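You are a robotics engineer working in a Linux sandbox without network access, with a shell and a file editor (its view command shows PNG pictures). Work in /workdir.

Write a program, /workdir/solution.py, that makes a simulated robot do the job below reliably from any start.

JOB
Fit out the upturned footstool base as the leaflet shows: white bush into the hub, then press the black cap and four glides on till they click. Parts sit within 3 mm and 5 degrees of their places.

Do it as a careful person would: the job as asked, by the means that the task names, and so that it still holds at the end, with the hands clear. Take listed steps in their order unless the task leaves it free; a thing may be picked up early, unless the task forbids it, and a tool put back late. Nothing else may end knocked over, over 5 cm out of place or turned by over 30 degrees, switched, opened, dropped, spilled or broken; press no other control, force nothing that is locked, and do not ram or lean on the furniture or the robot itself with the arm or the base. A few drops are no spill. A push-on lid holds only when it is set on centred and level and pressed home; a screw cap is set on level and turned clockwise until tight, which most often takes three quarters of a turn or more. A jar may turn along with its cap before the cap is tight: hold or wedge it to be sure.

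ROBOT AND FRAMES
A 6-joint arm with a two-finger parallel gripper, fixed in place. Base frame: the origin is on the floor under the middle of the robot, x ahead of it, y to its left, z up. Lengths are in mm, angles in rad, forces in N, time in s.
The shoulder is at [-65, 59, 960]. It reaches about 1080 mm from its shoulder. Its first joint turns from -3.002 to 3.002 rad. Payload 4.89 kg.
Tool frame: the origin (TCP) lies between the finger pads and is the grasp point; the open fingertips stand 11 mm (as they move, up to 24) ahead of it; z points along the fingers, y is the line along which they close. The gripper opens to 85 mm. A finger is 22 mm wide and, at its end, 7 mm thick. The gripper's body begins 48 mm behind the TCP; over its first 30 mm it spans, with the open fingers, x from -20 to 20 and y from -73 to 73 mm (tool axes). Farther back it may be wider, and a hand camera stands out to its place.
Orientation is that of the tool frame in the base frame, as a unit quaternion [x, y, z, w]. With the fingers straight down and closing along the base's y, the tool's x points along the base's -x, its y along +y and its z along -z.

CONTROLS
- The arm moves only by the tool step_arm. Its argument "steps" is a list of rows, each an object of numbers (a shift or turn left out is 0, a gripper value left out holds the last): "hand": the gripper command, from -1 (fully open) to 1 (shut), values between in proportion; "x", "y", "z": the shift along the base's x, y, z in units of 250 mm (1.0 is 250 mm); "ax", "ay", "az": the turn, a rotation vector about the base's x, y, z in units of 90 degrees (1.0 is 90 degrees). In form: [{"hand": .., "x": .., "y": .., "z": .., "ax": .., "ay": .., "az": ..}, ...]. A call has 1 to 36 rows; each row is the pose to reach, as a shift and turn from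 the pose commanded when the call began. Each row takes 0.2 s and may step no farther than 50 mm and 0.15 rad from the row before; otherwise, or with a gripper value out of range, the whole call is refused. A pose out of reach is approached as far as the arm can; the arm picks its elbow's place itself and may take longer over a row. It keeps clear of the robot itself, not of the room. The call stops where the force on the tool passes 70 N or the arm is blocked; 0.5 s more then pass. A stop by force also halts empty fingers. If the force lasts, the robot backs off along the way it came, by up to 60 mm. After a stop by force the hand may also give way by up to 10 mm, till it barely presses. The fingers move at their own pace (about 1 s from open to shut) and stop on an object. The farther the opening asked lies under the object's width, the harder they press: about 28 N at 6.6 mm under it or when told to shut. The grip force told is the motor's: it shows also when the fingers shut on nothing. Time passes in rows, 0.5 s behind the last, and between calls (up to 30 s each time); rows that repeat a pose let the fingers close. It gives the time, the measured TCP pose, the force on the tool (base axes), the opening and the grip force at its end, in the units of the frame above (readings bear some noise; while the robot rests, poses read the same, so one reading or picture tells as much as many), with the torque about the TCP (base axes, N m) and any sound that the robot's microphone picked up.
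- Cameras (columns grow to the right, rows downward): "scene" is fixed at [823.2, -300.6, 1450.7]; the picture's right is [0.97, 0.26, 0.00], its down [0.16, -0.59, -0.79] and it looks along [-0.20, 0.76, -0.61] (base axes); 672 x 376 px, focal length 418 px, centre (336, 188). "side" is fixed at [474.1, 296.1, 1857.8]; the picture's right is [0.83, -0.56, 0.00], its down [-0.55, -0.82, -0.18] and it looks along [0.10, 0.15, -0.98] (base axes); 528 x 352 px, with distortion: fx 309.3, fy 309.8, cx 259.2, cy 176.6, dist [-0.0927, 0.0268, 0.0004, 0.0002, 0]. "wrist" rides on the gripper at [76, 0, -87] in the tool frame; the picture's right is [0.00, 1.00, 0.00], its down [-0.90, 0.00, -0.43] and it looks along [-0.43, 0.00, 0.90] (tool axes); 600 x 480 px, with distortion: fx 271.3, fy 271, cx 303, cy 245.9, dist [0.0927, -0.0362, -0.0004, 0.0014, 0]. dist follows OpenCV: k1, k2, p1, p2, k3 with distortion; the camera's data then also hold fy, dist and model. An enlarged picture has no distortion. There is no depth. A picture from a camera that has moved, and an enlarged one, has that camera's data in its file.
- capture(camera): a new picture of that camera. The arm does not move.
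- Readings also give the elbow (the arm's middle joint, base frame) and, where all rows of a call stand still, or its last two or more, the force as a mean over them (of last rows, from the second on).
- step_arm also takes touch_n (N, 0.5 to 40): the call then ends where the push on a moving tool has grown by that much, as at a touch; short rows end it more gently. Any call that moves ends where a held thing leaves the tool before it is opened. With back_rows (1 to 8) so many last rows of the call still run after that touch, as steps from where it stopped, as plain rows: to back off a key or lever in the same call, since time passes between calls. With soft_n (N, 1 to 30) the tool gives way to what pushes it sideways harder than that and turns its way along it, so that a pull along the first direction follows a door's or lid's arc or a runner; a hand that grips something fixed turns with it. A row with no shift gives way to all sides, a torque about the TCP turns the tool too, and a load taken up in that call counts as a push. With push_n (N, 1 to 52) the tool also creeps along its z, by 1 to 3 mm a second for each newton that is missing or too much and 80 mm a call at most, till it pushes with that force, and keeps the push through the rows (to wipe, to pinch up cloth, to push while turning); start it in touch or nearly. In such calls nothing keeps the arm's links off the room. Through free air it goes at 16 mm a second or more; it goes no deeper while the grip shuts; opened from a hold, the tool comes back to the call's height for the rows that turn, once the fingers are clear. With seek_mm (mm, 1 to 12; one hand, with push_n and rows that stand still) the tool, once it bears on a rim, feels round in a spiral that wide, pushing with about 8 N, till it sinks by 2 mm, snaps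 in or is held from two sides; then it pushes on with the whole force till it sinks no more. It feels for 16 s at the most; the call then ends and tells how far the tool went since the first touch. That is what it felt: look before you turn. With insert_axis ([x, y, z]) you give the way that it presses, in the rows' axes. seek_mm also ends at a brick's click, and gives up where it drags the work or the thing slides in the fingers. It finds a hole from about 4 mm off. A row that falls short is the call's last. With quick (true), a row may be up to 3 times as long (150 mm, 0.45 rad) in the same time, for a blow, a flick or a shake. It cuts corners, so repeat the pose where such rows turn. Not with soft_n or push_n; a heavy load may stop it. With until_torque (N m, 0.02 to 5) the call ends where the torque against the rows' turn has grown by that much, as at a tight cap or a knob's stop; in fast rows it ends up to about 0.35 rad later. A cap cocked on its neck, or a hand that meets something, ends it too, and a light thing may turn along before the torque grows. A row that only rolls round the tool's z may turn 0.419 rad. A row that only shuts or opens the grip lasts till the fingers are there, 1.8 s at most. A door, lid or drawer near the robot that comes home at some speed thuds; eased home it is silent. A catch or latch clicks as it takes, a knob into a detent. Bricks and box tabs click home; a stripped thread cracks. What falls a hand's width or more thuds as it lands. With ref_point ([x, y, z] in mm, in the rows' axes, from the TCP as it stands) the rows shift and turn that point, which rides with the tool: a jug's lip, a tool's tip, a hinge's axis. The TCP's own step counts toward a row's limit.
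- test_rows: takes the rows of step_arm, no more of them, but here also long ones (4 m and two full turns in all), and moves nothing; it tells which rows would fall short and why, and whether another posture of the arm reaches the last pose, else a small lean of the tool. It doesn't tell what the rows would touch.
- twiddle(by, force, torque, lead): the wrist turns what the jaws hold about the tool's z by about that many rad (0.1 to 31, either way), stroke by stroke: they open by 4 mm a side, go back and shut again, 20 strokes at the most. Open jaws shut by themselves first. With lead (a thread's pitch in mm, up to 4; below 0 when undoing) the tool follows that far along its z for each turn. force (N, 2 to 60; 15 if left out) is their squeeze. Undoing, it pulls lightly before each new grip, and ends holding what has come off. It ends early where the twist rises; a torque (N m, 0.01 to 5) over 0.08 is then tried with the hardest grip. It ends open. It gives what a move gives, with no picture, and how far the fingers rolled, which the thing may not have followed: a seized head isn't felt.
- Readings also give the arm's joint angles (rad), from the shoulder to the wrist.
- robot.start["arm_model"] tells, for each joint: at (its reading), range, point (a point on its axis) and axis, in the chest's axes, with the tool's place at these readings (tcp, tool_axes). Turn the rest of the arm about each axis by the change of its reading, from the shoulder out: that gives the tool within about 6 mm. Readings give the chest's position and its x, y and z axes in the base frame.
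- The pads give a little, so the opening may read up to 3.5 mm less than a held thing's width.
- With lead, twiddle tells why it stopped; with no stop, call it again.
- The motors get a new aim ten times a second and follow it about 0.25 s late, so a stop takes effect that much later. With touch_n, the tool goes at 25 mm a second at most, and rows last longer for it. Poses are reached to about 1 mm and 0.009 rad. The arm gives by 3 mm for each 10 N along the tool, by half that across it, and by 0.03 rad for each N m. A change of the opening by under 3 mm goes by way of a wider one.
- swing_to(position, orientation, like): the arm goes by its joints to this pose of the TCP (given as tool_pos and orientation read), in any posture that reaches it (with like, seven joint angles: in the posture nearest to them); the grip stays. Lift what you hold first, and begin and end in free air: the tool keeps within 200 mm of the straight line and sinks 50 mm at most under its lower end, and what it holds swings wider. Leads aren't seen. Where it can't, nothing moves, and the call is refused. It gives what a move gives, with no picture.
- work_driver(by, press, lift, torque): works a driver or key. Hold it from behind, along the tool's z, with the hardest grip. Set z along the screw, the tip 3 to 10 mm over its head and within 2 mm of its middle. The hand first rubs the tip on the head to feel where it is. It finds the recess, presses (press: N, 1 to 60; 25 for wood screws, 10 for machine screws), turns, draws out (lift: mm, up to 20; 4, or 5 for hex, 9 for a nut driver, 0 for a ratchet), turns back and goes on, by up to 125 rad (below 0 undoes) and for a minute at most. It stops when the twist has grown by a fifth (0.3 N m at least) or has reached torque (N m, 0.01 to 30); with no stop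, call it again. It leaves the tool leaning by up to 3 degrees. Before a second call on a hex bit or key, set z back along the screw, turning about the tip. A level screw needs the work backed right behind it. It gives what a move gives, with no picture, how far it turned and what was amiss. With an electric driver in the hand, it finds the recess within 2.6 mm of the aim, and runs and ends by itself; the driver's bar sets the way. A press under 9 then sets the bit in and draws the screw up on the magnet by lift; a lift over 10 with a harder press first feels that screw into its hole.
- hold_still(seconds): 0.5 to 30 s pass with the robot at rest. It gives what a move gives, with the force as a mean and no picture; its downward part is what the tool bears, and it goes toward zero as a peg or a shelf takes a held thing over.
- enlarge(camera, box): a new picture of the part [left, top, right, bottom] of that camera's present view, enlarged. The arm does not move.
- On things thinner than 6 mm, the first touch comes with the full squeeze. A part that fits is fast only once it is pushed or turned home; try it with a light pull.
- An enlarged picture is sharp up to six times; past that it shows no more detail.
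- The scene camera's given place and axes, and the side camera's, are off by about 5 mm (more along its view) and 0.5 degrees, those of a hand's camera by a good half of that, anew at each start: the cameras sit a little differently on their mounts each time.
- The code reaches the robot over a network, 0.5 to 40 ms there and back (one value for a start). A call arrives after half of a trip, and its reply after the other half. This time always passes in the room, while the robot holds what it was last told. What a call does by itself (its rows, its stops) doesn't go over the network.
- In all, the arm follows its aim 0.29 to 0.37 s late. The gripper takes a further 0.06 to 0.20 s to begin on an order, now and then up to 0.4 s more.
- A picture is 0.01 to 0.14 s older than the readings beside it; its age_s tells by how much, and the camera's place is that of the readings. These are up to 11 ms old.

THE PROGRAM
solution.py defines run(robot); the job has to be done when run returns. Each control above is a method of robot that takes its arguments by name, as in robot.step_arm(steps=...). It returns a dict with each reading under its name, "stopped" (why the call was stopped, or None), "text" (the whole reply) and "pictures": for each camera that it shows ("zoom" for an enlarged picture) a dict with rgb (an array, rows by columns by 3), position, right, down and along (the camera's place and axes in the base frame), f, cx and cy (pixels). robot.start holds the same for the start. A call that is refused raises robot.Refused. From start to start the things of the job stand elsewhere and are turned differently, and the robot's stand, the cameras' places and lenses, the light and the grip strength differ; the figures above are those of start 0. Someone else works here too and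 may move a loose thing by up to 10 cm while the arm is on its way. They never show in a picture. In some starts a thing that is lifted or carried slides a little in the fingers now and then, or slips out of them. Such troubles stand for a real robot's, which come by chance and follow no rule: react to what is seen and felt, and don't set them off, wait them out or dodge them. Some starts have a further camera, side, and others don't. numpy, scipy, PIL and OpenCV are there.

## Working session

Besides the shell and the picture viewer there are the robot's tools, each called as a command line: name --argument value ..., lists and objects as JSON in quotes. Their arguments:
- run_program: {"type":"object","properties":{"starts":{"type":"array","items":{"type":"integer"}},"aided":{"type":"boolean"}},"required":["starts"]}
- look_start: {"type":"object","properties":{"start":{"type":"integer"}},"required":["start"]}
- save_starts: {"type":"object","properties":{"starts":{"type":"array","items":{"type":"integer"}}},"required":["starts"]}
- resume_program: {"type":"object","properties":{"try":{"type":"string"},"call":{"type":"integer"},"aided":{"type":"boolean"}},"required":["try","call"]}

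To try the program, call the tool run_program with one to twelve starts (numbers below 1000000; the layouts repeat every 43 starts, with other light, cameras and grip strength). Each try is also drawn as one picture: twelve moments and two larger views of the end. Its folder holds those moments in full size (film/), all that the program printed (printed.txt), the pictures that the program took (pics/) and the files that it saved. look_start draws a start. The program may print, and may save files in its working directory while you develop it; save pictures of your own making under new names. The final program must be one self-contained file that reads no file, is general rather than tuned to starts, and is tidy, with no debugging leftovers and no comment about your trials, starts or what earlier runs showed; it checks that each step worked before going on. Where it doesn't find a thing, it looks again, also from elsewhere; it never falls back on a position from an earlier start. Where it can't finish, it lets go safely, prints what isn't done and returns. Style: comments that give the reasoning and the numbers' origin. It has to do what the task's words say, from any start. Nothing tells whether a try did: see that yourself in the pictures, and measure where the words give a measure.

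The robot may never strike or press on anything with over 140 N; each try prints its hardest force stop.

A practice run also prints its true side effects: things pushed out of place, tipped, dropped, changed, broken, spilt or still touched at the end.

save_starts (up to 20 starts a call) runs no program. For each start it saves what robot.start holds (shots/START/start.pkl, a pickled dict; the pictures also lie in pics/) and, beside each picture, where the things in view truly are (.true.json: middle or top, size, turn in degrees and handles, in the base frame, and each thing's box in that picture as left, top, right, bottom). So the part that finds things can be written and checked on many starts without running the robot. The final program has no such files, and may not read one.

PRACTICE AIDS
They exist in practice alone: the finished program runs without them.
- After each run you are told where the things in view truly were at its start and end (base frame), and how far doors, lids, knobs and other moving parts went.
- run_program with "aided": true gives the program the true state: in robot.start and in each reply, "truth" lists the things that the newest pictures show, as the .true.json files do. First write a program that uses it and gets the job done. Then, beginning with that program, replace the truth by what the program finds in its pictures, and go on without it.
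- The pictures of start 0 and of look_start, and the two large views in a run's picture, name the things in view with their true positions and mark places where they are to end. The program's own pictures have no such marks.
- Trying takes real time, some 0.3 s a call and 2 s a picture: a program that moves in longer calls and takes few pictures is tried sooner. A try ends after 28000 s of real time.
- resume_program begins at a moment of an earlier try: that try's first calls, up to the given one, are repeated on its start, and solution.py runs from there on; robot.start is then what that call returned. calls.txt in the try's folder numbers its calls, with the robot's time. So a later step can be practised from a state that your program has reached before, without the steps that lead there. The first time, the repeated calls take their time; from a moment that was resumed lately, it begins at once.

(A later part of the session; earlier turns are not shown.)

run_program --starts '[73]' --aided true

```text
start 73: the program ran to its end; ended at 212 s after 152 calls; force stops 0; side effects: none; picture: runs/033_start73/film.png
truly, at the start (base frame, mm): white hub bush middle [496.0, 740.0, 763.0], turned 23.0 degrees; black post cap middle [698.0, 182.0, 758.0], turned 163.0 degrees; grey foot glide middle [372.0, 663.0, 762.0], turned -80.0 degrees; grey foot glide middle [308.0, 614.0, 762.0], turned -74.0 degrees; grey foot glide middle [819.0, 308.0, 762.0], turned -113.0 degrees; grey foot glide middle [729.0, 357.0, 762.0], turned -143.0 degrees
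truly, at the end (base frame, mm): white hub bush middle [559.0, 446.0, 822.0], turned 12.0 degrees; black post cap middle [698.0, 182.0, 758.0], turned 163.0 degrees; grey foot glide middle [372.0, 663.0, 762.0], turned -80.0 degrees; grey foot glide middle [308.0, 614.0, 762.0], turned -74.0 degrees; grey foot glide middle [819.0, 308.0, 762.0], turned -113.0 degrees; grey foot glide middle [729.0, 357.0, 762.0], turned -143.0 degrees; footstool base middle [559.0, 446.0, 799.0], turned -45.0 degrees; footstool job board middle [559.0, 445.0, 753.0], turned -45.0 degrees; footstool leaflet middle [782.0, 654.0, 873.0], turned -50.0 degrees
Trying again: the arm was stopped on its way (stopped in row 2: the held thing left the tool; the commanded pose is now the measured one)
The white bush has left the fingers.
Stopped: end of test. Not fitted: black cap, glide, glide, glide, glide.
```

```bash
cd /workdir; grep -v -E '^(spots| insp)' runs/033_start73/dbg.txt | cut -c1-170; tail -14 runs/033_start73/moves.txt | cut -c1-150
```

```text
calib 15 [1.1, -0.63, 3.63] [-0.32, -0.03, -0.06] [558.44, 445.71, 750.98] 0.02 0.07 0.2
site [557.44, 444.71, 750.98] [0.71, -0.71, 0.0] [176.0, 0.0, -288.0, 340.0]
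   both glide [307.04, 614.73, 761.84] 0.59 0.98 89.5 TRUE glide d=[-1.0, 0.7, -0.2] tilt 0
   both glide [371.75, 663.49, 761.83] 0.78 0.97 87.5 TRUE glide d=[-0.3, 0.5, -0.2] tilt 0
   both white bush [496.19, 739.73, 762.58] 0.16 0.99 312.0 TRUE  bush d=[0.2, -0.3, -0.4] tilt 0
   both glide [728.64, 357.19, 762.01] 2.15 0.85 63.0 TRUE glide d=[-0.4, 0.2, 0.0] tilt 0
   both black cap [697.72, 182.0, 757.67] 0.25 0.8 73.5 TRUE t cap d=[-0.3, -0.0, -0.3] tilt 0
   both glide [818.54, 308.29, 761.86] 1.55 0.95 84.5 TRUE glide d=[-0.5, 0.3, -0.1] tilt 0
PICK white bush [496.19, 739.73, 762.98] tilt 0.0 lean 15.0 cam -0.26 held [1.94, 0.0, 23.74] [-0.26, 0.0, -0.97] 56.0
 pre 41 0.92 [-0.46, 0.12, -0.21] TRUE  bush d=[-0.3, -0.2, -0.2] tilt 0
 at True [-1.6, 0.18, -0.7] [-0.5, -0.6, -0.4] None
 grip 39.6 [-0.04, 0.08, -0.03] 34.6
 hand 42 0.88 moved [-0.78, 0.82, 1.6] 0.0 tilt 0.0 TRUE  bush d=[0.4, 1.1, -1.3] tilt 0
SETBACK the arm was stopped on its way (stopped in row 2: the held thing left the tool; the commanded pose is now the measured one)
   both white bush [494.37, 669.75, 762.94] 0.09 0.99 311.0 TRUE  bush d=[-0.6, -0.2, -0.1] tilt 0
PICK white bush [494.37, 669.75, 762.98] tilt 0.0 lean 0.0 cam -0.0 held [0.0, 0.0, 23.99] [0.0, 0.0, -1.0] 56.0
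 pre 46 0.98 [0.03, 0.17, 0.01] TRUE  bush d=[-0.6, -0.1, -0.0] tilt 0
 at True [-0.43, 1.25, 0.07] [0.3, 0.3, 0.3] None
 grip 40.3 [0.12, -0.12, 0.09] 33.6
 hand 47 0.9 moved [-0.55, 0.46, 0.87] 0.0 tilt 0.0 TRUE  bush d=[0.2, 0.9, -0.6] tilt 0
 seat 48 4 0.89 [-0.28, 0.27, 0.0]
 hand 49 0.88 moved [0.71, 0.01, 0.12] 0.0 tilt 0.0 TRUE  bush d=[0.1, 0.2, -1.0] tilt 0
 hand 50 0.88 moved [-0.66, -0.14, -0.3] 0.0 tilt 0.0 TRUE  bush d=[-0.4, 0.9, -0.4] tilt 0
 in short -12.79 off [-0.19, 0.22, 11.31] [1.5, -0.5, -0.8] stopped in row 14: the force o 0
 touch [0.14, -0.38, 0.09] [0.3, 0.4, -0.1] stopped in row 17: the force o 0
 press 14 [-0.06, 0.52, 0.09] [-0.8, -0.6, 2.0] stopped in row 5: the force on 0
(3, [], True, [0.0, 0.0, 92.01], [-1.5, 0.57, -0.77], [-0.2, 0.57, -2.58], 0, 185.2)
(6, [], True, [64.41, -201.7, 11.79], [-0.2, 0.57, -2.58], [0.69, -0.83, 0.93], 0, 187.0)
(1, [], True, [-7.32, 2.15, -38.88], [0.59, -0.63, 0.83], [0.22, -0.88, 1.71], 0, 189.1)
(1, [], True, [0.0, 0.0, 0.0], [0.22, -0.88, 1.71], [0.22, -1.08, 1.21], 0, 189.9)
(1, [], True, [-0.15, 0.75, -0.85], [0.07, -0.32, 0.36], [-0.18, 0.22, 0.01], 0, 190.7)
(18, ['touch_n'], False, [-0.5, 0.2, -34.4], [-0.08, 0.12, 0.01], [-0.19, 0.22, 11.31], 0, 195.2)
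(2, [], True, [0.0, 0.0, 0.0], [0.0, 0.0, 0.0], [-0.9, 0.9, 0.0], 51, 196.6)
(3, [], True, [0.0, -0.0, 45.0], [-0.9, 0.9, 0.0], [-0.8, 1.1, 0.4], 51, 197.8)
(2, [], True, [0.0, 0.0, 0.0], [-0.8, 1.1, 0.4], [-0.8, 1.1, 0.3], 26, 199.4)
(1, [], True, [0.26, 0.28, -2.09], [-0.8, 1.1, 0.3], [-1.26, 0.62, 0.29], 26, 200.2)
(17, ['touch_n'], False, [0.0, 0.0, -49.6], [-1.26, 0.62, 0.29], [0.14, -0.38, 3.59], 26, 204.4)
(5, ['touch_n'], False, [-0.14, 0.38, -8.09], [0.0, 0.0, 0.0], [-0.06, 0.52, 8.09], 26, 206.1)
(5, [], True, [0.06, -0.52, 46.01], [0.0, 0.0, 0.0], [-0.36, 0.42, -0.71], 26, 207.7)
(3, ['touch_n'], True, [0.0, 0.0, 100.0], [-0.36, 0.42, -0.71], [-1.86, 0.02, 1.39], 26, 212.3)
```

```bash
cd /workdir; ls dev; cat dev/p9_job.py; cat dev/build.sh
```

```text
ba.py
build.sh
collect.py
dbg.py
dims.py
dims2.py
ed.py
ev.sh
final_A.txt
final_B.txt
kit0.py
lib.py
m1.py
meas.py
old_p4_tail.py
p1_core.py
p2_view.py
p3_shape.py
p4_things.py
p5_site.py
p6_motion.py
p7_find.py
p8_plan.py
p9_job.py
sb.sh
t1.py
t10.py
t11.py
t12.py
t13.py
t14.py
t15.py
t16.py
t17.py
t18.py
t2.py
t3.py
t4.py
t5.py
t6.py
t7.py
t8.py
t9.py
x_base.py
x_drop.py
x_lift.py
x_off.py
x_place.py
x_resume.py
x_tilt.py
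x_tip.py


# ------------------------------------------------------------------------------------------------------------- the job

OVERVIEW = 440.0          # from this height the wrist camera shows the whole board, and the hand clears the leaflet
HUB_GRIP_DEPTH = 24.0     # how far down the hub the fingertips go, which keeps them over the spokes
BASE_LIFT = 13.0          # the base weighs 17 N, under which the arm and the pads give by about half of this
PRESS_FORCES = (14, 24, 36)          # the parts click at about 10 N; the harder pushes are for one that binds
HOME_TOLERANCE = 2.5      # in height, as felt by the fingertips: the calibration's error and the pads' give
TRIES = 25                # for each part; turning one upright takes up to three of them


class Job:
    def __init__(self, robot):
        self.arm = Arm(robot)
        self.eye = Eye(self.arm)
        self.site = self.pilot = self.scout = None
        self.base_home = None     # while the base is shifted, how it stood before
        self.planners = ()        # one that keeps a safe distance, and one for tight corners
        self.failed_grips = []    # (where, attitude)
        self.clicks = 0           # how many had been heard before the present part met its seat

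    # -- getting to know the workplace

    def _board_guesses(self):
        """Where the board may lie: where a fixed camera shows green, and failing that anywhere around the robot."""
        for name, picture in self.arm.robot.start["pictures"].items():
            if name != "wrist":
                green = green_points(View(picture), UP * USUAL_BENCH_HEIGHT, 1300, 5.0)
                if len(green) > 800:
                    yield green.mean(axis=0)
        for azimuth in (0, 0.6, 1.2, 1.8, -0.6, -1.2, -1.8):
            yield self.arm.root * [1, 1, 0] + 650 * heading(azimuth) + UP * USUAL_BENCH_HEIGHT

    def _find_site(self):
        """Looks down on the board from high above, and finds the base on it."""
        arm = self.arm
        arm.move([*arm.p[:2], max(arm.p[2], USUAL_BENCH_HEIGHT + OVERVIEW - 60)])
        for near in self._board_guesses():
            for _ in range(3):
                if not arm.move(*overhead(arm, near, OVERVIEW, arm.root - near)):
                    raise Trouble("the arm was stopped on its way to the board")
                view = self.eye.whole()
                try:
                    site = Site(view, near, arm.root)
                    site.base = find_base(view, site.origin, 110)
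                    if site.base is not None:
                        return site
                except Setback:
                    pass
                green = green_points(view, near, 600, 4.0)
                if len(green) < 300:
                    break
                near = green.mean(axis=0)
        raise Trouble("the board with the base on it was not found")

    def _seat_pictures(self, poses):
        """Close pictures of the seats from over the hub; poses holds (turn of the hand, height, lean)."""
        views, base = [], self.site.base
        for azimuth, height, lean in poses:
            camera_side = turn(UP * azimuth) @ (self.arm.root - base.centre)
            self.pilot.travel(*overhead(self.arm, base.seat(4), height, camera_side, lean))
            whole = self.eye.whole()
            views += [self.eye.close(seat, 90) for seat in map(base.seat, range(5))
                      if whole.shows(SOCKET.rim_points(seat, UP)).all()]
        return views

    def set_up(self):
        for twist in (0.0, 0.5, -0.5):
            self.site = self._find_site()
            self.pilot = Pilot(self.arm, self.site)
            poses = ((twist, 260, 0), (1.9 + twist, 110, 0), (twist - 1.9, 110, 0), (twist, 150, 0.45))
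            calibrated = calibrate(self._seat_pictures(poses), self.site.base)
            if calibrated is not None:
                break
        else:
            raise Trouble("the base's sockets could not be measured")
        # With the camera's mount and the board's height known, the board's place comes out to a millimetre or two.
        self.eye.mount, base = calibrated
        self.pilot.travel(*overhead(self.arm, base.centre, OVERVIEW, -self.site.axes[1]))
        self.site = Site(self.eye.whole(), base.centre, self.arm.root)
        self.site.base = base
        self.pilot = Pilot(self.arm, self.site)
        self.scout = Scout(self.eye, self.pilot)
        self.planners = Planner(self.pilot, least_room=1.5), Planner(self.pilot, least_room=0.2)
        dbg('site', self.site.origin, self.site.axes[0], np.array(self.site.leaflet)); dsite(self.site)  #D
        self.scout.search(self.site.at(-300, -50))

    def _find_base_again(self):
        """Checks the base's place from above. This is coarser than the calibration, so small changes are ignored."""
        known = self.site.base
        for camera_side in (-self.site.axes[1], self.site.axes[0], -self.site.axes[0]):
            self.pilot.travel(*overhead(self.arm, known.centre, OVERVIEW, camera_side))
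            found = find_base(self.eye.whole(), known.centre, 130)
            if found is not None:
                twist = (found.yaw - known.yaw + np.pi / 4) % (np.pi / 2) - np.pi / 4      # sockets keep their numbers
                dbg('base again', found.centre, found.centre - known.centre, np.degrees(twist))  #D
                if np.linalg.norm(found.centre - known.centre) > 3 or abs(twist) > 0.03:
                    self.site.base = Base(found.centre, known.yaw + twist)
                return
        raise Trouble("the base was not found again")

    # -- moving the base, for a part that has rolled where the hand has no room

    def _carry_base(self, way):
        """Takes the base by its hub and carries it, just clear of the board, through poses (place, rotation).

        Returns False, with nothing moved, if that is out of the arm's reach.
        """
        arm, base = self.arm, self.site.base
        hold = UP * (HUB_HEIGHT - HUB_GRIP_DEPTH + fingertip(2 * HUB.radius))
        p = base.centre + hold
        between_spokes = [attitude(heading(base.yaw + k * np.pi / 4)) for k in (1, 3, 5, 7)]
        for R in sorted(between_spokes, key=lambda R: abs(arm.roll(p, R))):
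            poses = [(place + Q @ hold + BASE_LIFT * UP, Q @ R) for place, Q in [(base.centre, np.eye(3))] + way]
            if all(arm.reaches(*pose) for pose in poses + [(p + 50 * UP, R)]):
                break
        else:
            return False
        arm.grip(2 * HUB.radius + 20)
        self.pilot.travel(p + 50 * UP, R)
        if arm.move(p, shift=5, touch_n=6):
            self.base_home = self.base_home or base
            arm.grip(2 * HUB.radius - 12)
            passed = poses[:1] if arm.move(*poses[0], shift=2) else []
            for pose in poses[1:] if passed else ():
                if not (arm.holding and arm.move(*pose, shift=8, touch_n=10)):
                    dbg(' carried stop', len(passed), arm.force, arm.width, str(arm.reply['stopped'])[:50])  #D
                    for earlier in passed[::-1] if arm.holding else ():      # it has met something: the same way back
                        arm.move(*earlier, shift=8)
                    break
                passed.append(pose)
            if arm.holding:
                arm.move([*arm.aim_p[:2], p[2] - 1], shift=2)
            self.site.base = base._replace(centre=base.centre + (arm.p - p) * [1, 1, 0])
            arm.grip(2 * HUB.radius + 20)
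        self._back_off(50)
        self._find_base_again()
        return True

    def _make_room(self, part):
        """Shifts the base away from a part, keeping its middle well within the board. Returns whether it could."""
        site = self.site

        def worth(place):
            return np.linalg.norm(part.centre - place) - 0.4 * np.linalg.norm(place - site.base.centre)

        places = [site.at(u, v) for u in range(-120, 121, 20) for v in range(-100, 81, 20)]
        for place in sorted(places, key=worth, reverse=True):
            worthwhile = worth(place) > worth(site.base.centre) + 15
            if worthwhile and site.base_can_go(place) and self._carry_base([(place, np.eye(3))]):
                dbg('ROOM', site.local(part.centre), site.local(place))  #D
                self._look_again(part, part.centre)
                return True
        return False

    def _tip_off(self, part):
        """Tips a part off the base's plate and stands the base where it was. Returns whether it could."""
        site, base = self.site, self.site.base
        edges = base.yaw + np.pi / 4 * np.array([1, 3, 5, 7])
        edge = max(edges, key=lambda azimuth: heading(azimuth) @ (part.centre - base.centre))
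        back = np.arctan2(site.axes[1][1], site.axes[1][0])
        # The part is to go sideways or a little to the back, where it cannot roll off the bench.
        for azimuth in back + np.radians([70, -70, 90, -90, 110, -110]):
            side, twist = heading(azimuth), turn(UP * (azimuth - edge))
            # 60 mm out, the part lands beyond the sweep of the plate's corners. It begins to slide at about 35 degrees.
            pivot = base.centre + (60 + PLATE_HALF) * side
            tilts = [turn(np.cross(UP, side) * tilt) for tilt in np.radians(np.linspace(0, 44, 12))]
            out = [(base.centre, twist)] + [(pivot - tilt @ side * PLATE_HALF, tilt @ twist) for tilt in tilts]
            in_the_way = [other for other in site.loose if not site.on_plate(other)
                          and min(np.linalg.norm(other.centre - place) for place, _ in out[:2]) < 140]
            if not in_the_way and self._carry_base(out + out[::-1] + [(base.centre, np.eye(3))]):
                dbg('TIP', part.centre - base.centre, np.degrees(angle_between(part.axis, UP)), np.degrees(azimuth - back))  #D
                self._look_again(part, pivot + 15 * side + 10 * UP)
                return True
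        return False

    def put_base_back(self):
        """Stands a shifted base where it stood before, unless a part still lies in the way."""
        for attempts_left in (3, 2, 1, 0) if self.base_home else ():
            home, base = self.base_home, self.site.base
            if np.linalg.norm(base.centre - home.centre) < 10 and abs(base.yaw - home.yaw) < 0.1:
                self.base_home = None
                return
            if attempts_left and self.site.base_can_go(home.centre):
                with suppress(Setback):
                    self._carry_base([(home.centre, turn(UP * (home.yaw - base.yaw)))])

    # -- picking up

    def _back_off(self, distance):
        """Draws the open fingers back along themselves."""
        self.arm.move(self.arm.aim_p - distance * self.arm.aim_R[:, 2], shift=15)

    def _choose(self, kind, seats):
        """A loose part of a kind and the grip to take it with; near parts and square, roomy grips come first."""
        parts = sorted(self.site.loose_of(kind), key=lambda part: np.linalg.norm(part.centre - self.arm.p))
        if not parts:
            raise Trouble(f"a {kind.name} was not found")
        wary, tight = self.planners
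        plans = [(wary, square_grips, LAST_RESORT), (tight, square_grips, LAST_RESORT)]
        plans += product((wary, tight), (square_grips, skew_grips), [np.inf])
        for (planner, grips, limit), part in product(plans, parts):
            tried = self._tried_on(part)
            grip = planner.grip(part, grips(part), seats, tried, limit) if len(tried) < 5 else None
            if grip is not None:
                return part, grip
        if not any(self._tip_off(part) if self.site.on_plate(part) else self._make_room(part) for part in parts):
            raise Trouble(f"the hand cannot get at a {kind.name}")
        raise Setback(f"a {kind.name} lay in a corner")

    def _tried_on(self, part):
        return [R for where, R in self.failed_grips if np.linalg.norm(where - part.centre) < 5]

    def _look_for(self, spot):
        """Measures what lies at a spot now, and searches outward from there if nothing does."""
        if not self.scout.examine(spot):
            self.scout.search(spot)

    def _look_again(self, part, spot):
        """Forgets what is known of a part, and looks for it at the spot where it should be now."""
        self.site.loose = [other for other in self.site.loose if other is not part]
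        self.failed_grips = []
        self._look_for(spot)

    def _still_there(self, part):
        view = self.eye.close(part.centre, 4.5 * part.kind.shape.radius)
        view.screen(self.site.base.balls())
        fit = fit_shape([view], part.kind.shape, part.centre, part.axis, (3, 3, FIXED, FIXED, FIXED, FIXED),
                        frame_about(unit(part.centre - view.position)))
        dbg(' pre', view.no, fit.share, fit.centre - part.centre, dtruth(view, fit))  #D
        return fit.share > 0.4 and np.linalg.norm(fit.centre - part.centre) < 2.5

    def _take(self, grip):
        """Goes in along the fingers by touch, grips and lifts. Returns whether the part came up in the fingers."""
        arm, (p, R, _, held) = self.arm, grip
        if not (arm.move(p - 10 * R[:, 2], shift=8, touch_n=8) and arm.trim(p - 10 * R[:, 2])):
            return False
        reached = arm.move(p, shift=3, touch_n=6) or np.linalg.norm(arm.p - p) < 2
        dbg(' at', reached, (arm.p - p) @ R, arm.force, str(arm.reply['stopped'])[:30])  #D
        if not reached:
            return False
        held = held._replace(centre=held.centre + (p - arm.p) @ R * [1, 0, 1])          # the fingers will centre it
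        arm.grip(0)
        dbg(' grip', arm.width, arm.force, arm.reply['grasp_force'])  #D
        if not arm.holding:
            return False
        lifted = [(p + height * UP, R) for height in (8, 16, 24, 32)]
        straight_up = self.pilot.clearances(lifted, arm.width, held=held).min() > 2
        if not arm.move(p + 32 * (UP if straight_up else -R[:, 2]), shift=4, touch_n=10) or not arm.holding:
            dbg(' lift', (arm.p - p), arm.width, arm.force, str(arm.reply['stopped'])[:60])  #D
            return False
        self.pilot.held = held
        return True

    def pick(self, kind, seats):
        arm = self.arm
        part, grip = self._choose(kind, seats)
        dbg('PICK', kind.name, part.centre, 'tilt', np.degrees(angle_between(part.axis, UP)), 'lean', np.degrees(angle_between(grip.R[:, 2], -UP)), 'cam', grip.R[2, 0], 'held', grip.held.centre, grip.held.axis, grip.opening)  #D
        arm.grip(grip.opening)
        self.pilot.travel(grip.p - STAND_OFF * grip.R[:, 2], grip.R)
        # In a corner the part may be hidden from here. Once it has been found in the same place again, touch will do.
        there = self._still_there(part) or self._tried_on(part)
        self.site.loose = [other for other in self.site.loose if other is not part]
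        if not (there and self._take(grip)):
            self.failed_grips.append((part.centre, grip.R))
            arm.grip(grip.opening)
            arm.move(grip.p - STAND_OFF * grip.R[:, 2], shift=15)
            self._look_for(part.centre)
            raise Setback(f"the {kind.name} was not gripped" if there else f"the {kind.name} is not where it was")

    def look_in_hand(self):
        """Measures the held part anew, as it may have slid or swung. The pads keep its axis across their line."""
        arm, kind = self.arm, self.pilot.held.kind
        near = in_world(self.pilot.held, arm.p, arm.aim_R)
        view = self.eye.close(near.centre, 4.5 * kind.shape.radius)

        def best_fit(axes, swing):
            poses = [near[1:]] + scan(view, kind.shape, axes, near.centre, 10, 3, unit(view.position - near.centre))
            fits = [fit_shape([view], kind.shape, *pose, (3, 1, 3, FIXED, swing, FIXED), arm.aim_R) for pose in poses]
            return max(fits, key=lambda fit: fit.merit)

        # A squat part's outline hardly changes as it swings, and a wide swing can mirror it. So a swing is believed
        # only if it fits clearly better, and a wide one only if nothing else fits.
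        fit = best_fit([near.axis], FIXED)
        for widest, poor, least_share in ((15, 0.65, 0.6), (60, 0.45, 0.75)):
            if fit.share < poor:
                swings = np.radians(np.arange(-widest, widest + 1, 7.5))
                swung = best_fit([turn(arm.aim_R[:, 1] * swing) @ near.axis for swing in swings], 0.2)
                dbg(' swung', swung.share, np.degrees(angle_between(swung.axis, near.axis)), fit.share)  #D
                fit = swung if swung.share > max(least_share, fit.share + 0.15) else fit
        dbg(' hand', view.no, fit.share, 'moved', (fit.centre - near.centre) @ arm.aim_R, np.degrees(angle_between(fit.axis, near.axis)), 'tilt', np.degrees(angle_between(fit.axis, UP)), dtruth(view, fit))  #D
        # The pads give by up to 3.5 mm; a part that is askew or pinched by its stem reads otherwise.
        if fit.share < 0.4 or not -3.5 < arm.width - 2 * kind.shape.radius < 1.5:
            raise Setback(f"the {kind.name} does not sit squarely in the fingers")
        self.pilot.held = in_tool(Part(kind, fit.centre, fit.axis), arm.p, arm.aim_R)

    def _let_go(self):
        self.pilot.held = None
        self.arm.grip(self.arm.width + LETTING_GO + 1)          # 1 mm for the pads' give
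        self._back_off(STAND_OFF - 10)

    # -- setting down and seating

    def put_down(self):
        """Sets the held part down on an open spot, nearer to upright if that can be done. Returns where."""
        held, spots = self.pilot.held, self.planners[0].free_spots(None)
        placings = [placing for placing in (planner.putting_down(held, spots) for planner in self.planners) if placing]
        if not placings:
            raise Trouble(f"there is no place to set the {held.kind.name} down")
        placing = placings[0] if placings[0].cost < placings[-1].cost + 1.5 else placings[-1]
        p = placing.centre - placing.R @ held.centre
        dbg('PUT', placing.centre, 'tilt', np.degrees(angle_between(placing.R @ held.axis, UP)), 'lean', np.degrees(angle_between(placing.R[:, 2], -UP)))  #D
        self.pilot.travel(p + 25 * UP, placing.R)
        self.arm.move(p - 0.5 * UP, shift=3, touch_n=3)
        dbg(' down', self.arm.p - p, self.arm.force, str(self.arm.reply['stopped'])[:30])  #D
        self._let_go()
        return placing.centre

    def _sight_seat(self, k, shape):
        """Where a seat is, as the camera sees it from the present pose."""
        seat = self.site.base.seat(k)
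        view = self.eye.close(seat, 4.5 * shape.radius)
        fit = sight(view, shape, seat, 8)
        dbg(' seat', view.no, k, fit.share, fit.centre - seat)  #D
        if fit.share < 0.4:
            raise Setback("a seat is not where it was")
        return fit.centre

    def seat(self, placing):
        """Lines the held part up over its seat, lowers it in and lets go."""
        arm, kind, R = self.arm, self.pilot.held.kind, placing.R
        # Seat and part are measured with the hand in one attitude, so that the camera's own errors cancel.
        top = self.site.base.seat(placing.seat)
        self.pilot.travel(top + UP * kind.entry - R @ (self.pilot.held.centre + [8, 0, 45]), R)
        seat = self._sight_seat(placing.seat, {BUSH: HUB, CAP: BUSHED_HUB, GLIDE: SOCKET}[kind])
        self.look_in_hand()
        for _ in range(4):
            R = righted(R, self.pilot.held)
            above = seat + UP * (kind.entry + 6)
            if angle_between(R[:, 2], -UP) > EASY_LEAN + 0.15 or not arm.reaches(above - R @ self.pilot.held.centre, R):
                raise Setback(f"the {kind.name} has swung in the fingers")
            self.pilot.travel(above - R @ self.pilot.held.centre, R)
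            arm.trim(above - R @ self.pilot.held.centre)
            self.look_in_hand()
            part = in_world(self.pilot.held, arm.p, R)
            if np.linalg.norm((part.centre - above)[:2]) < 1.0 and angle_between(part.axis, UP) < 0.06:
                break
        goal, offset = seat + placing.centre - top, part.centre - arm.p
        # 4 mm in, the part stays put by itself.
        deep_enough = max(seat[2] + kind.entry - 4.0, goal[2] + 1.5) - offset[2]
        self.clicks = arm.clicks
        arm.move(goal - offset, shift=2, touch_n=5)
        dbg(' in', 'short', arm.p[2] - deep_enough, 'off', arm.p + offset - goal, arm.force, str(arm.reply['stopped'])[:30], arm.clicks)  #D
        if arm.holding and arm.p[2] > deep_enough:
            arm.rest(rows=3, push_n=9, seek_mm=3, insert_axis=[0, 0, -1])
            dbg(' seek', 'short', arm.p[2] - deep_enough, 'off', arm.p + offset - goal, arm.force, arm.reply['stopped'], arm.clicks)  #D
        if not arm.holding or arm.p[2] > deep_enough:
            arm.move(above - offset, shift=5)
            raise Setback(f"the {kind.name} did not go in")
        self._let_go()
        return seat

    def press(self, kind, k, seat):
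        """Feels for a part in a seat with the fingertips and presses it home."""
        arm, site = self.arm, self.site
        opening = 26 if kind is BUSH else 0           # on the bush's flange, 3 mm clear of the post on either side
        site.loose.append(Part(kind, seat + UP * kind.home, UP))          # loose, until it has been felt to be home
        R, tip = self.planners[0].pressing(kind, k, opening)
        home = seat + UP * (kind.home + kind.shape.high) - R @ tip
        clear = home + UP * (kind.entry - kind.home + 15)
        arm.grip(opening)
        self.pilot.travel(clear, R)
        touched = not arm.move(home - UP * (HOME_TOLERANCE + 1), shift=3, touch_n=4)
        dbg(' touch', arm.p - home, arm.force, str(arm.reply['stopped'])[:30], arm.clicks - self.clicks)  #D
        # A part that stands higher than this lies on its seat and not in it, and would only be shot away.
        inside = touched and -HOME_TOLERANCE < arm.p[2] - home[2] < kind.entry - kind.home - 2
        for force in PRESS_FORCES if inside else ():
            arm.move(home - UP * force / 1.75, shift=2, touch_n=force)      # the arm gives by 0.3 mm a newton
            dbg(' press', force, arm.p - home, arm.force, str(arm.reply['stopped'])[:30], arm.clicks - self.clicks)  #D
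            height = arm.p[2] - home[2]
            if arm.clicks > self.clicks or (kind is BUSH and height < HOME_TOLERANCE):          # the bush has no click
                break
        arm.move(clear, shift=10)
        site.loose.pop()
        if not inside:
            self.scout.examine(seat + UP * kind.entry)
            raise Setback(f"no {kind.name} is in the seat")
        if arm.clicks == self.clicks and abs(height) > HOME_TOLERANCE:
            site.loose.append(Part(kind, seat + UP * (kind.home + height), UP))          # to be taken out again
            raise Setback(f"the {kind.name} did not go home")
        site.filled.append((kind, k))

    def _feel_for(self, kind, seats):
        """A lost part may have dropped into a seat. Presses it home if so, and returns whether there was one."""
        self.clicks = self.arm.clicks
        for k in seats:
            with suppress(Setback):
                self.press(kind, k, self.site.base.seat(k))
                return True
        return False

    def _work_on(self, kind, seats, misses):
        """Takes a part one step on: into a seat, or else to a place where it can be gripped better."""
        arm, pilot = self.arm, self.pilot
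        if pilot.held is None:
            if not self.site.loose_of(kind):
                self.scout.search(arm.p)
            if not self.site.loose_of(kind) and self._feel_for(kind, seats):
                return
            self.pick(kind, seats)
        placing = None
        if misses < 2 and abs(pilot.held.axis[1]) < 0.1:
            self.look_in_hand()
            placing = next(filter(None, (planner.seating(pilot.held, arm.p, seats) for planner in self.planners)), None)
        if placing is None:
            spot = self.put_down()
            if misses >= 2:
                self._find_base_again()
            self._look_for(spot)
        else:
            self.press(kind, placing.seat, self.seat(placing))

    def fit(self, kind, seats):
        """Brings one part of a kind into one of the seats that are still free."""
        seats = [k for k in seats if (kind, k) not in self.site.filled]
        misses = 0          # with the present grip; after two, the part is set down and gripped anew
        for _ in range(TRIES):
            try:
                if self.pilot.held is not None and not self.arm.holding:
                    print(f"The {kind.name} has left the fingers.")
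                    self.pilot.held = None
                    below = [k for k in seats if np.hypot(*(self.site.base.seat(k) - self.arm.p)[:2]) < 40]
                    self._feel_for(kind, below)
                else:
                    self._work_on(kind, seats, misses)
            except Setback as setback:
                print("Trying again:", setback)
                dbg('SETBACK', setback)  #D
            if any((kind, k) in self.site.filled for k in seats):
                return
            misses = misses + 1 if self.pilot.held is not None else 0
        raise Trouble(f"a {kind.name} could not be fitted")

    def leave(self):
        """Sets down what the hand still holds, puts the base back and takes the hand up, clear of the work."""
        arm = self.arm
        if self.pilot is not None and self.pilot.held is not None and arm.holding:
            try:
                self.put_down()
            except Trouble:
                # Then straight down till the part is borne, or the fingertips are at the bench.
                arm.move([*arm.aim_p[:2], self.site.bench + fingertip(0)], shift=5, touch_n=3)
                self._let_go()
        with suppress(Trouble):
            self.put_base_back()
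        if self.base_home is not None:
            print("The base could not be put back where it stood.")
        arm.move(arm.aim_p + 100 * UP, touch_n=20)


def run(robot):
    job = Job(robot)
    steps = [(BUSH, [4]), (CAP, [4])] + [(GLIDE, range(4))] * GLIDE.count          # in the leaflet's order
    try:
        job.set_up()
        while steps:
            job.fit(*steps[0])
            steps.pop(0)
            job.put_base_back()
        print("The bush, the cap and the four glides are fitted.")
    except (Trouble, robot.Refused) as trouble:
        print(f"Stopped: {trouble}. Not fitted: {', '.join(kind.name for kind, _ in steps) or 'none'}.")
    finally:
        job.leave()
#!/bin/bash
# build.sh [extra.py]  -> dev build;  build.sh final -> clean build
cd /workdir/dev
if [ "$1" == final ]; then cat p[0-9]_*.py | grep -v '#D$' > ../solution.py
else cat p[0-9]_*.py dbg.py $1 > ../solution.py; fi
python3 -m py_compile ../solution.py; rm -rf ../__pycache__
```

```bash
cd /workdir; ls runs | tail -30; ls runs/032_start73; cat runs/032_start73/printed.txt; sed -n 115,140p runs/032_start73/calls.txt
```

```text
029_start35
029_start41
029_start47
029_start56
030_start59
030_start60
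030_start61
030_start62
030_start63
030_start64
030_start65
030_start66
030_start67
030_start68
030_start69
030_start70
031_start69
032_start71
032_start72
032_start73
032_start74
032_start75
032_start76
032_start77
032_start78
032_start79
032_start80
032_start81
032_start82
033_start73
calls.txt
film
film.png
pics
printed.txt
solution.py
Trying again: no white bush is in the seat
Stopped: a white bush was not found. Not fitted: white bush, black cap, glide, glide, glide, glide.
115 154.4 s enlarge
116 155.5 s step_arm
117 156.3 s step_arm
118 157.1 s step_arm
119 157.9 s step_arm
120 159.0 s hold_still
121 159.0 s enlarge
122 163.1 s step_arm
123 164.5 s step_arm
124 165.7 s step_arm
125 167.5 s step_arm
126 168.7 s step_arm
127 172.7 s step_arm
128 174.3 s step_arm
129 176.0 s step_arm
130 177.1 s hold_still
131 177.1 s enlarge
132 182.5 s step_arm
133 183.6 s hold_still
134 183.6 s enlarge
135 188.2 s step_arm
136 189.2 s hold_still
137 189.2 s enlarge
138 191.4 s step_arm
139 192.4 s hold_still
140 192.4 s enlarge
```

```bash
cd /workdir; cat dev/p1_core.py; cat dev/x_resume.py; cat dev/dbg.py; cat dev/ed.py
```

```text
"""Fit out the upturned footstool base: bush into the hub, cap onto the post, four glides into the ring.

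Every part and every seat is a solid of revolution with crisp rims, so all of them are found the same way: the
outline of a known profile is matched to the edges in enlarged pictures of the wrist camera. The base serves as the
target that calibrates that camera. A part that does not stand upright is turned in steps, by gripping it with the
hand leaning one way and setting it down with the hand leaning the other way. Each part is measured again in the
fingers, lowered into its seat by touch and pressed with the fingertips till it is heard or felt to be home.

A part that has been moved, or has slipped from the fingers, is searched for anew. If it lies where the hand has no
room, the base is shifted or tipped by its hub to free it, and is then put back.

Lengths are in mm and angles in rad. Sizes of the parts and the base were measured in calibrated pictures; those of
the hand come from the robot's description.
"""
from collections import namedtuple
from contextlib import suppress
from functools import lru_cache
from itertools import product

import cv2
import numpy as np
from scipy import ndimage, optimize
from scipy.spatial.transform import Rotation

UP = np.array([0.0, 0.0, 1.0])


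class Trouble(Exception):
    """The job cannot go on from here."""


class Setback(Trouble):
    """A step did not work out, but may at another try."""


def unit(v):
    v = np.asarray(v, float)
    return v / np.maximum(np.linalg.norm(v, axis=-1, keepdims=True), 1e-9)


def turn(rotvec):
    return Rotation.from_rotvec(rotvec).as_matrix()


def angle_between(a, b):
    return np.arccos(np.clip(np.sum(unit(a) * unit(b), axis=-1), -1, 1))


def heading(azimuth):
    return np.array([np.cos(azimuth), np.sin(azimuth), 0.0])


def leaning(tilt, azimuth):
    """The unit vector that leans from straight up by tilt, toward azimuth."""
    return UP * np.cos(tilt) + heading(azimuth) * np.sin(tilt)


def fan(tilts, count, with_upright=False):
    """Unit vectors that lean by each of the tilts, toward count azimuths all round."""
    azimuths = np.arange(count) * 2 * np.pi / count
    return np.array([UP] * with_upright + [leaning(tilt, azimuth) for tilt in tilts for azimuth in azimuths])


def frame_about(axis):
    """A rotation matrix whose third column is axis."""
    side = unit(np.cross([0.0, 1.0, 0.0] if abs(axis[1]) < 0.9 else [1.0, 0.0, 0.0], axis))
    return np.column_stack([side, np.cross(axis, side), axis])


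def attitude(camera_side, pointing=-UP):
    """The tool's axes when the fingers point along pointing and the camera (tool x) is toward camera_side."""
    y = unit(np.cross(pointing, camera_side))
    return np.column_stack([np.cross(y, pointing), y, pointing])


# ------------------------------------------------------------------------------------------------------------ the arm

CAMERA_AT = np.array([76.3, 0.0, -86.5])                     # the wrist camera in the tool frame
CAMERA_AXES = np.array([[0, 1, 0], [-0.9026, 0, -0.4305], [-0.4305, 0, 0.9026]])    # its right, down and along
FULL_OPENING = 85.0
PAD_HALF_WIDTH = 11.0


def fingertip(opening):
    """How far the fingertips stand ahead of the TCP: each rides on a 57 mm link, from 24 (shut) to 11 (open)."""
    return 24.0 - 57.0 + np.sqrt(57.0 ** 2 - (opening / 2 - 5.0) ** 2)


def finger_boxes(opening):
    """The pads, their backings, the links and the palm, as (lowest corner, highest corner) in the tool frame."""
    y, z = opening / 2, fingertip(opening)
    one_side = [((-11, y, z - 38), (11, y + 7, z)), ((-9, y + 7, z - 38), (9, y + 15, z - 5)),
                ((-15, y, z - 55), (15, y + 24, z - 34)), ((-20, 0, -78), (20, max(y + 31, 63), z - 62))]
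    boxes = np.array(one_side, float)
    return np.concatenate([boxes, np.sort(boxes * [1, -1, 1], axis=1)])


class Arm:
    """Moves the tool along checked straight lines and keeps track of the pose that is commanded."""

    ROW_SHIFT, ROW_TURN = 40.0, 0.13      # a little under what a row may step (50 mm, 0.15 rad)

    def __init__(self, robot):
        self.robot = robot
        self.opening = FULL_OPENING       # the opening that is asked for
        self.settled, self.clicks = True, 0
        self._read(robot.start)
        self.aim_p, self.aim_R = self.p, self.R
        model = robot.start["arm_model"]
        at, axes = np.array(model["point"]), np.array(model["axis"])
        self.root = at[0] + robot.start["chest position"]
        self.offset = (at[5] - at[0]) @ axes[1]                    # of the wrist, sideways from the arm's plane
        self.wrist_link = abs((at[6] - at[5]) @ axes[5])
        self.hand_length = (model["tcp"] - at[5]) @ axes[6]
        self.upper_arm, self.forearm = (np.linalg.norm(np.cross(at[b] - at[a], axes[1])) for a, b in ((1, 3), (3, 4)))
        self.roll_limit = model["range"][6][1] - 0.12

    def _read(self, reply):
        self.reply = reply
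        self.p = np.array(reply["tool_pos"], float)
        self.R = Rotation.from_quat(reply["orientation"]).as_matrix()
        self.width = reply["grip_width"]
        self.force = np.array(reply.get("mean force", reply["force"]), float)
        self.clicks += "snap" in reply["text"] or "click" in reply["text"]

    @property
    def holding(self):
        """Whether something keeps the fingers from closing as far as they were told to."""
        return self.width > self.opening + 3

    def _wrist(self, p, pointing):
        """The wrist's centre, the shoulder's axis and the direction of the link that ends at the wrist's centre."""
        centre = p - self.hand_length * pointing
        out = centre - self.root
        swing = np.arctan2(out[1], out[0]) - np.arcsin(min(1.0, self.offset / np.hypot(out[0], out[1])))
        across = heading(swing + np.pi / 2)
        return centre, across, unit(np.cross(pointing, across))

    def roll(self, p, R):
        """The last joint's angle in this pose; it is 0 with the camera toward the robot."""
        link = self._wrist(p, R[:, 2])[2]
        return np.arctan2(link @ R[:, 1], -link @ R[:, 0])

    def rolled(self, p, pointing, roll):
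        return attitude(turn(pointing * roll) @ -self._wrist(p, pointing)[2], pointing)

    def slack(self, p, R):
        """How much farther the arm could stretch in this pose."""
        centre, across, link = self._wrist(p, R[:, 2])
        return self.upper_arm + self.forearm - np.linalg.norm(
            centre - self.wrist_link * link - self.offset * across - self.root)

    def reaches(self, p, R):
        """Whether the pose can be taken with the elbow still bent and the last joint off its stops."""
        return 10 < self.slack(p, R) < 520 and abs(self.roll(p, R)) < self.roll_limit

    def link_balls(self, p, R):
        """Balls (x, y, z, radius) around the wrist's housings and the lower half of the forearm."""
        centre, across, link = self._wrist(p, R[:, 2])
        knuckle = centre - self.wrist_link * link
        end = knuckle - self.offset * across
        span = min(np.linalg.norm(end - self.root), self.upper_arm + self.forearm - 1)
        bend = np.arccos((span ** 2 + self.forearm ** 2 - self.upper_arm ** 2) / (2 * span * self.forearm))
        back = turn(across * bend) @ unit(self.root - end)
        spots = [centre - 20 * R[:, 2], centre + 45 * R[:, 2], (centre + knuckle) / 2, knuckle - 15 * link,
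                 (knuckle + end) / 2, end - 15 * across, end + 70 * back, end + 140 * back, end + 210 * back]
        return np.column_stack([spots, [62, 50, 50, 62, 50, 62, 48, 48, 48]])

    def line(self, p, R, start=None, shift=ROW_SHIFT):
        """The poses on the straight way to (p, R). The last joint turns evenly, so it never crosses its stop."""
        p0, R0 = start or (self.aim_p, self.aim_R)
        roll0, roll1 = self.roll(p0, R0), self.roll(p, R)
        count = max(1, int(np.ceil(np.linalg.norm(p - p0) / shift)))
        while True:
            poses = [(p0, R0)]
            for t in np.arange(1, count + 1) / count:
                at, pointing = p0 + t * (p - p0), unit(R0[:, 2] + t * (R[:, 2] - R0[:, 2]))
                poses.append((at, self.rolled(at, pointing, roll0 + t * (roll1 - roll0))))
            steepest = max(Rotation.from_matrix(b[1] @ a[1].T).magnitude() for a, b in zip(poses, poses[1:]))
            if steepest <= self.ROW_TURN:
                return poses[1:]
            count = max(count + 1, int(count * steepest / self.ROW_TURN))

    def _step(self, poses, **options):
        """One call of step_arm. Returns whether it ran to its end."""
        rows = []
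        for p, R in poses:
            shift = (p - self.aim_p) / 250
            spin = Rotation.from_matrix(R @ self.aim_R.T).as_rotvec() / (np.pi / 2)
            values = [1 - 2 * self.opening / FULL_OPENING, *shift, *spin]
            rows.append(dict(zip(("hand", "x", "y", "z", "ax", "ay", "az"), map(float, values))))
        self._read(self.robot.step_arm(steps=rows, **options))
        self.settled = False
        if self.reply["stopped"] is None and not {"push_n", "soft_n"} & set(options):
            self.aim_p, self.aim_R = poses[-1]
            return True
        # A stopped or yielding call leaves the command where the tool is.
        self.aim_p = self.p
        self.aim_R = min((R for _, R in poses), key=lambda R: np.linalg.norm(R - self.R))
        if np.linalg.norm(self.aim_R - self.R) > 0.03:
            self.aim_R = self.R
        return self.reply["stopped"] is None

    def follow(self, poses, **options):
        """Runs through the poses, 20 rows a call so that no call turns by 180 degrees. False if it was stopped."""
        return all(self._step(poses[i:i + 20], **options) for i in range(0, len(poses), 20))

    def move(self, p, R=None, shift=ROW_SHIFT, **options):
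        return self.follow(self.line(np.asarray(p, float), self.aim_R if R is None else R, shift=shift), **options)

    def trim(self, p, R=None):
        """Moves to p in free air and corrects by the reading, since one move only lands within about 1 mm."""
        if not self.move(p, R):
            return False
        for _ in range(3):
            error = self.p - p
            if np.linalg.norm(error) < 0.7:
                break
            self.aim_p = self.aim_p + 0.7 * error
            self.move(p)
        return True

    def rest(self, rows=2, **options):
        return self._step([(self.aim_p, self.aim_R)] * rows, **options)

    def settle(self):
        """Lets the last of a move die away, since a picture is a little older than the readings beside it."""
        if not self.settled:
            self._read(self.robot.hold_still(seconds=0.5))
            self.settled = True

    def grip(self, opening):
        self.opening = float(np.clip(opening, 0, FULL_OPENING))
        return self.rest()


_run=run
def run(robot):
    r=robot.hold_still(seconds=0.5)
    best=None
    for n in range(0,44):
        try: s=_pk.load(open('/workdir/shots/%d/start.pkl'%n,'rb'))
        except Exception: continue
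        w=robot.capture(camera='wrist')['pictures']['wrist'] if best is None else w
        d=abs(s['pictures']['wrist']['f']-w['f'])+abs(s['pictures']['wrist']['cx']-w['cx'])
        if best is None or d<best[0]: best=d,s
    s=best[1]; s.update({k:v for k,v in r.items() if k!='pictures'}); s['pictures']['wrist']=w
    s['pictures']={'wrist':w,'scene':robot.capture(camera='scene')['pictures']['scene']}
    robot.start=s
    _run(robot)
_print=print
def print(*a):
    dbg('PRINT',*a)
    if not str(a[0]).startswith(('Trying','The glide has','The white','The black')): _print(*a)


import pickle as _pk, time as _tm
_LOG=[]
_F=open('dbg.txt','w')
def dbg(*a):
    _F.write(' '.join(str(np.round(x,2).tolist()) if isinstance(x,(np.ndarray,float,np.floating)) else str(x) for x in a)+'\n'); _F.flush()
_ov=Eye._view
def _nv(self,reply,key):
    v=_ov(self,reply,key); p=dict(reply['pictures'][key]); p['rgb']=cv2.imencode('.png',p['rgb'])[1]
    _pk.dump(dict(pic=p,tcp=self.arm.p,opening=self.arm.width,mount=self.mount.copy(),truth=reply.get('truth')),open('v%03d.pkl'%len(_LOG),'wb'))
    v.no=len(_LOG); v.truth=reply.get("truth"); _LOG.append(0); return v
Eye._view=_nv
def dtruth(view,fit):
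    T=[t for t in getattr(view,'truth',None) or [] if 'footstool' not in t['name']]
    if not T: return ''
    t=min(T,key=lambda t:np.linalg.norm(fit.centre-t['centre']))
    return 'TRUE %s d=%s tilt %s'%(t['name'][-5:],np.round(fit.centre-t['centre'],1).tolist(),t['tilt'])
def dsite(site): _pk.dump(dict(site.__dict__,base=tuple(site.base)),open('site.pkl','wb'))
_M=open('moves.txt','w'); _os=Arm._step
def _ns(self,poses,**o):
    a0,p0=self.aim_p.copy(),self.p.copy(); r=_os(self,poses,**o)
    _M.write(repr((len(poses),list(o),r,np.round(poses[-1][0]-a0,2).tolist(),np.round(p0-a0,2).tolist(),np.round(self.p-poses[-1][0],2).tolist(),round(self.opening),self.reply['time_s']))+'\n'); _M.flush(); return r
Arm._step=_ns
def sub(f,a,b):
    s=open('/workdir/dev/'+f).read(); assert s.count(a)==1,(f,a,s.count(a)); open('/workdir/dev/'+f,'w').write(s.replace(a,b))
def between(f,a,b,new):
    s=open('/workdir/dev/'+f).read(); i=s.index(a); j=s.index(b,i) if b else len(s); open('/workdir/dev/'+f,'w').write(s[:i]+new+s[j:])
```

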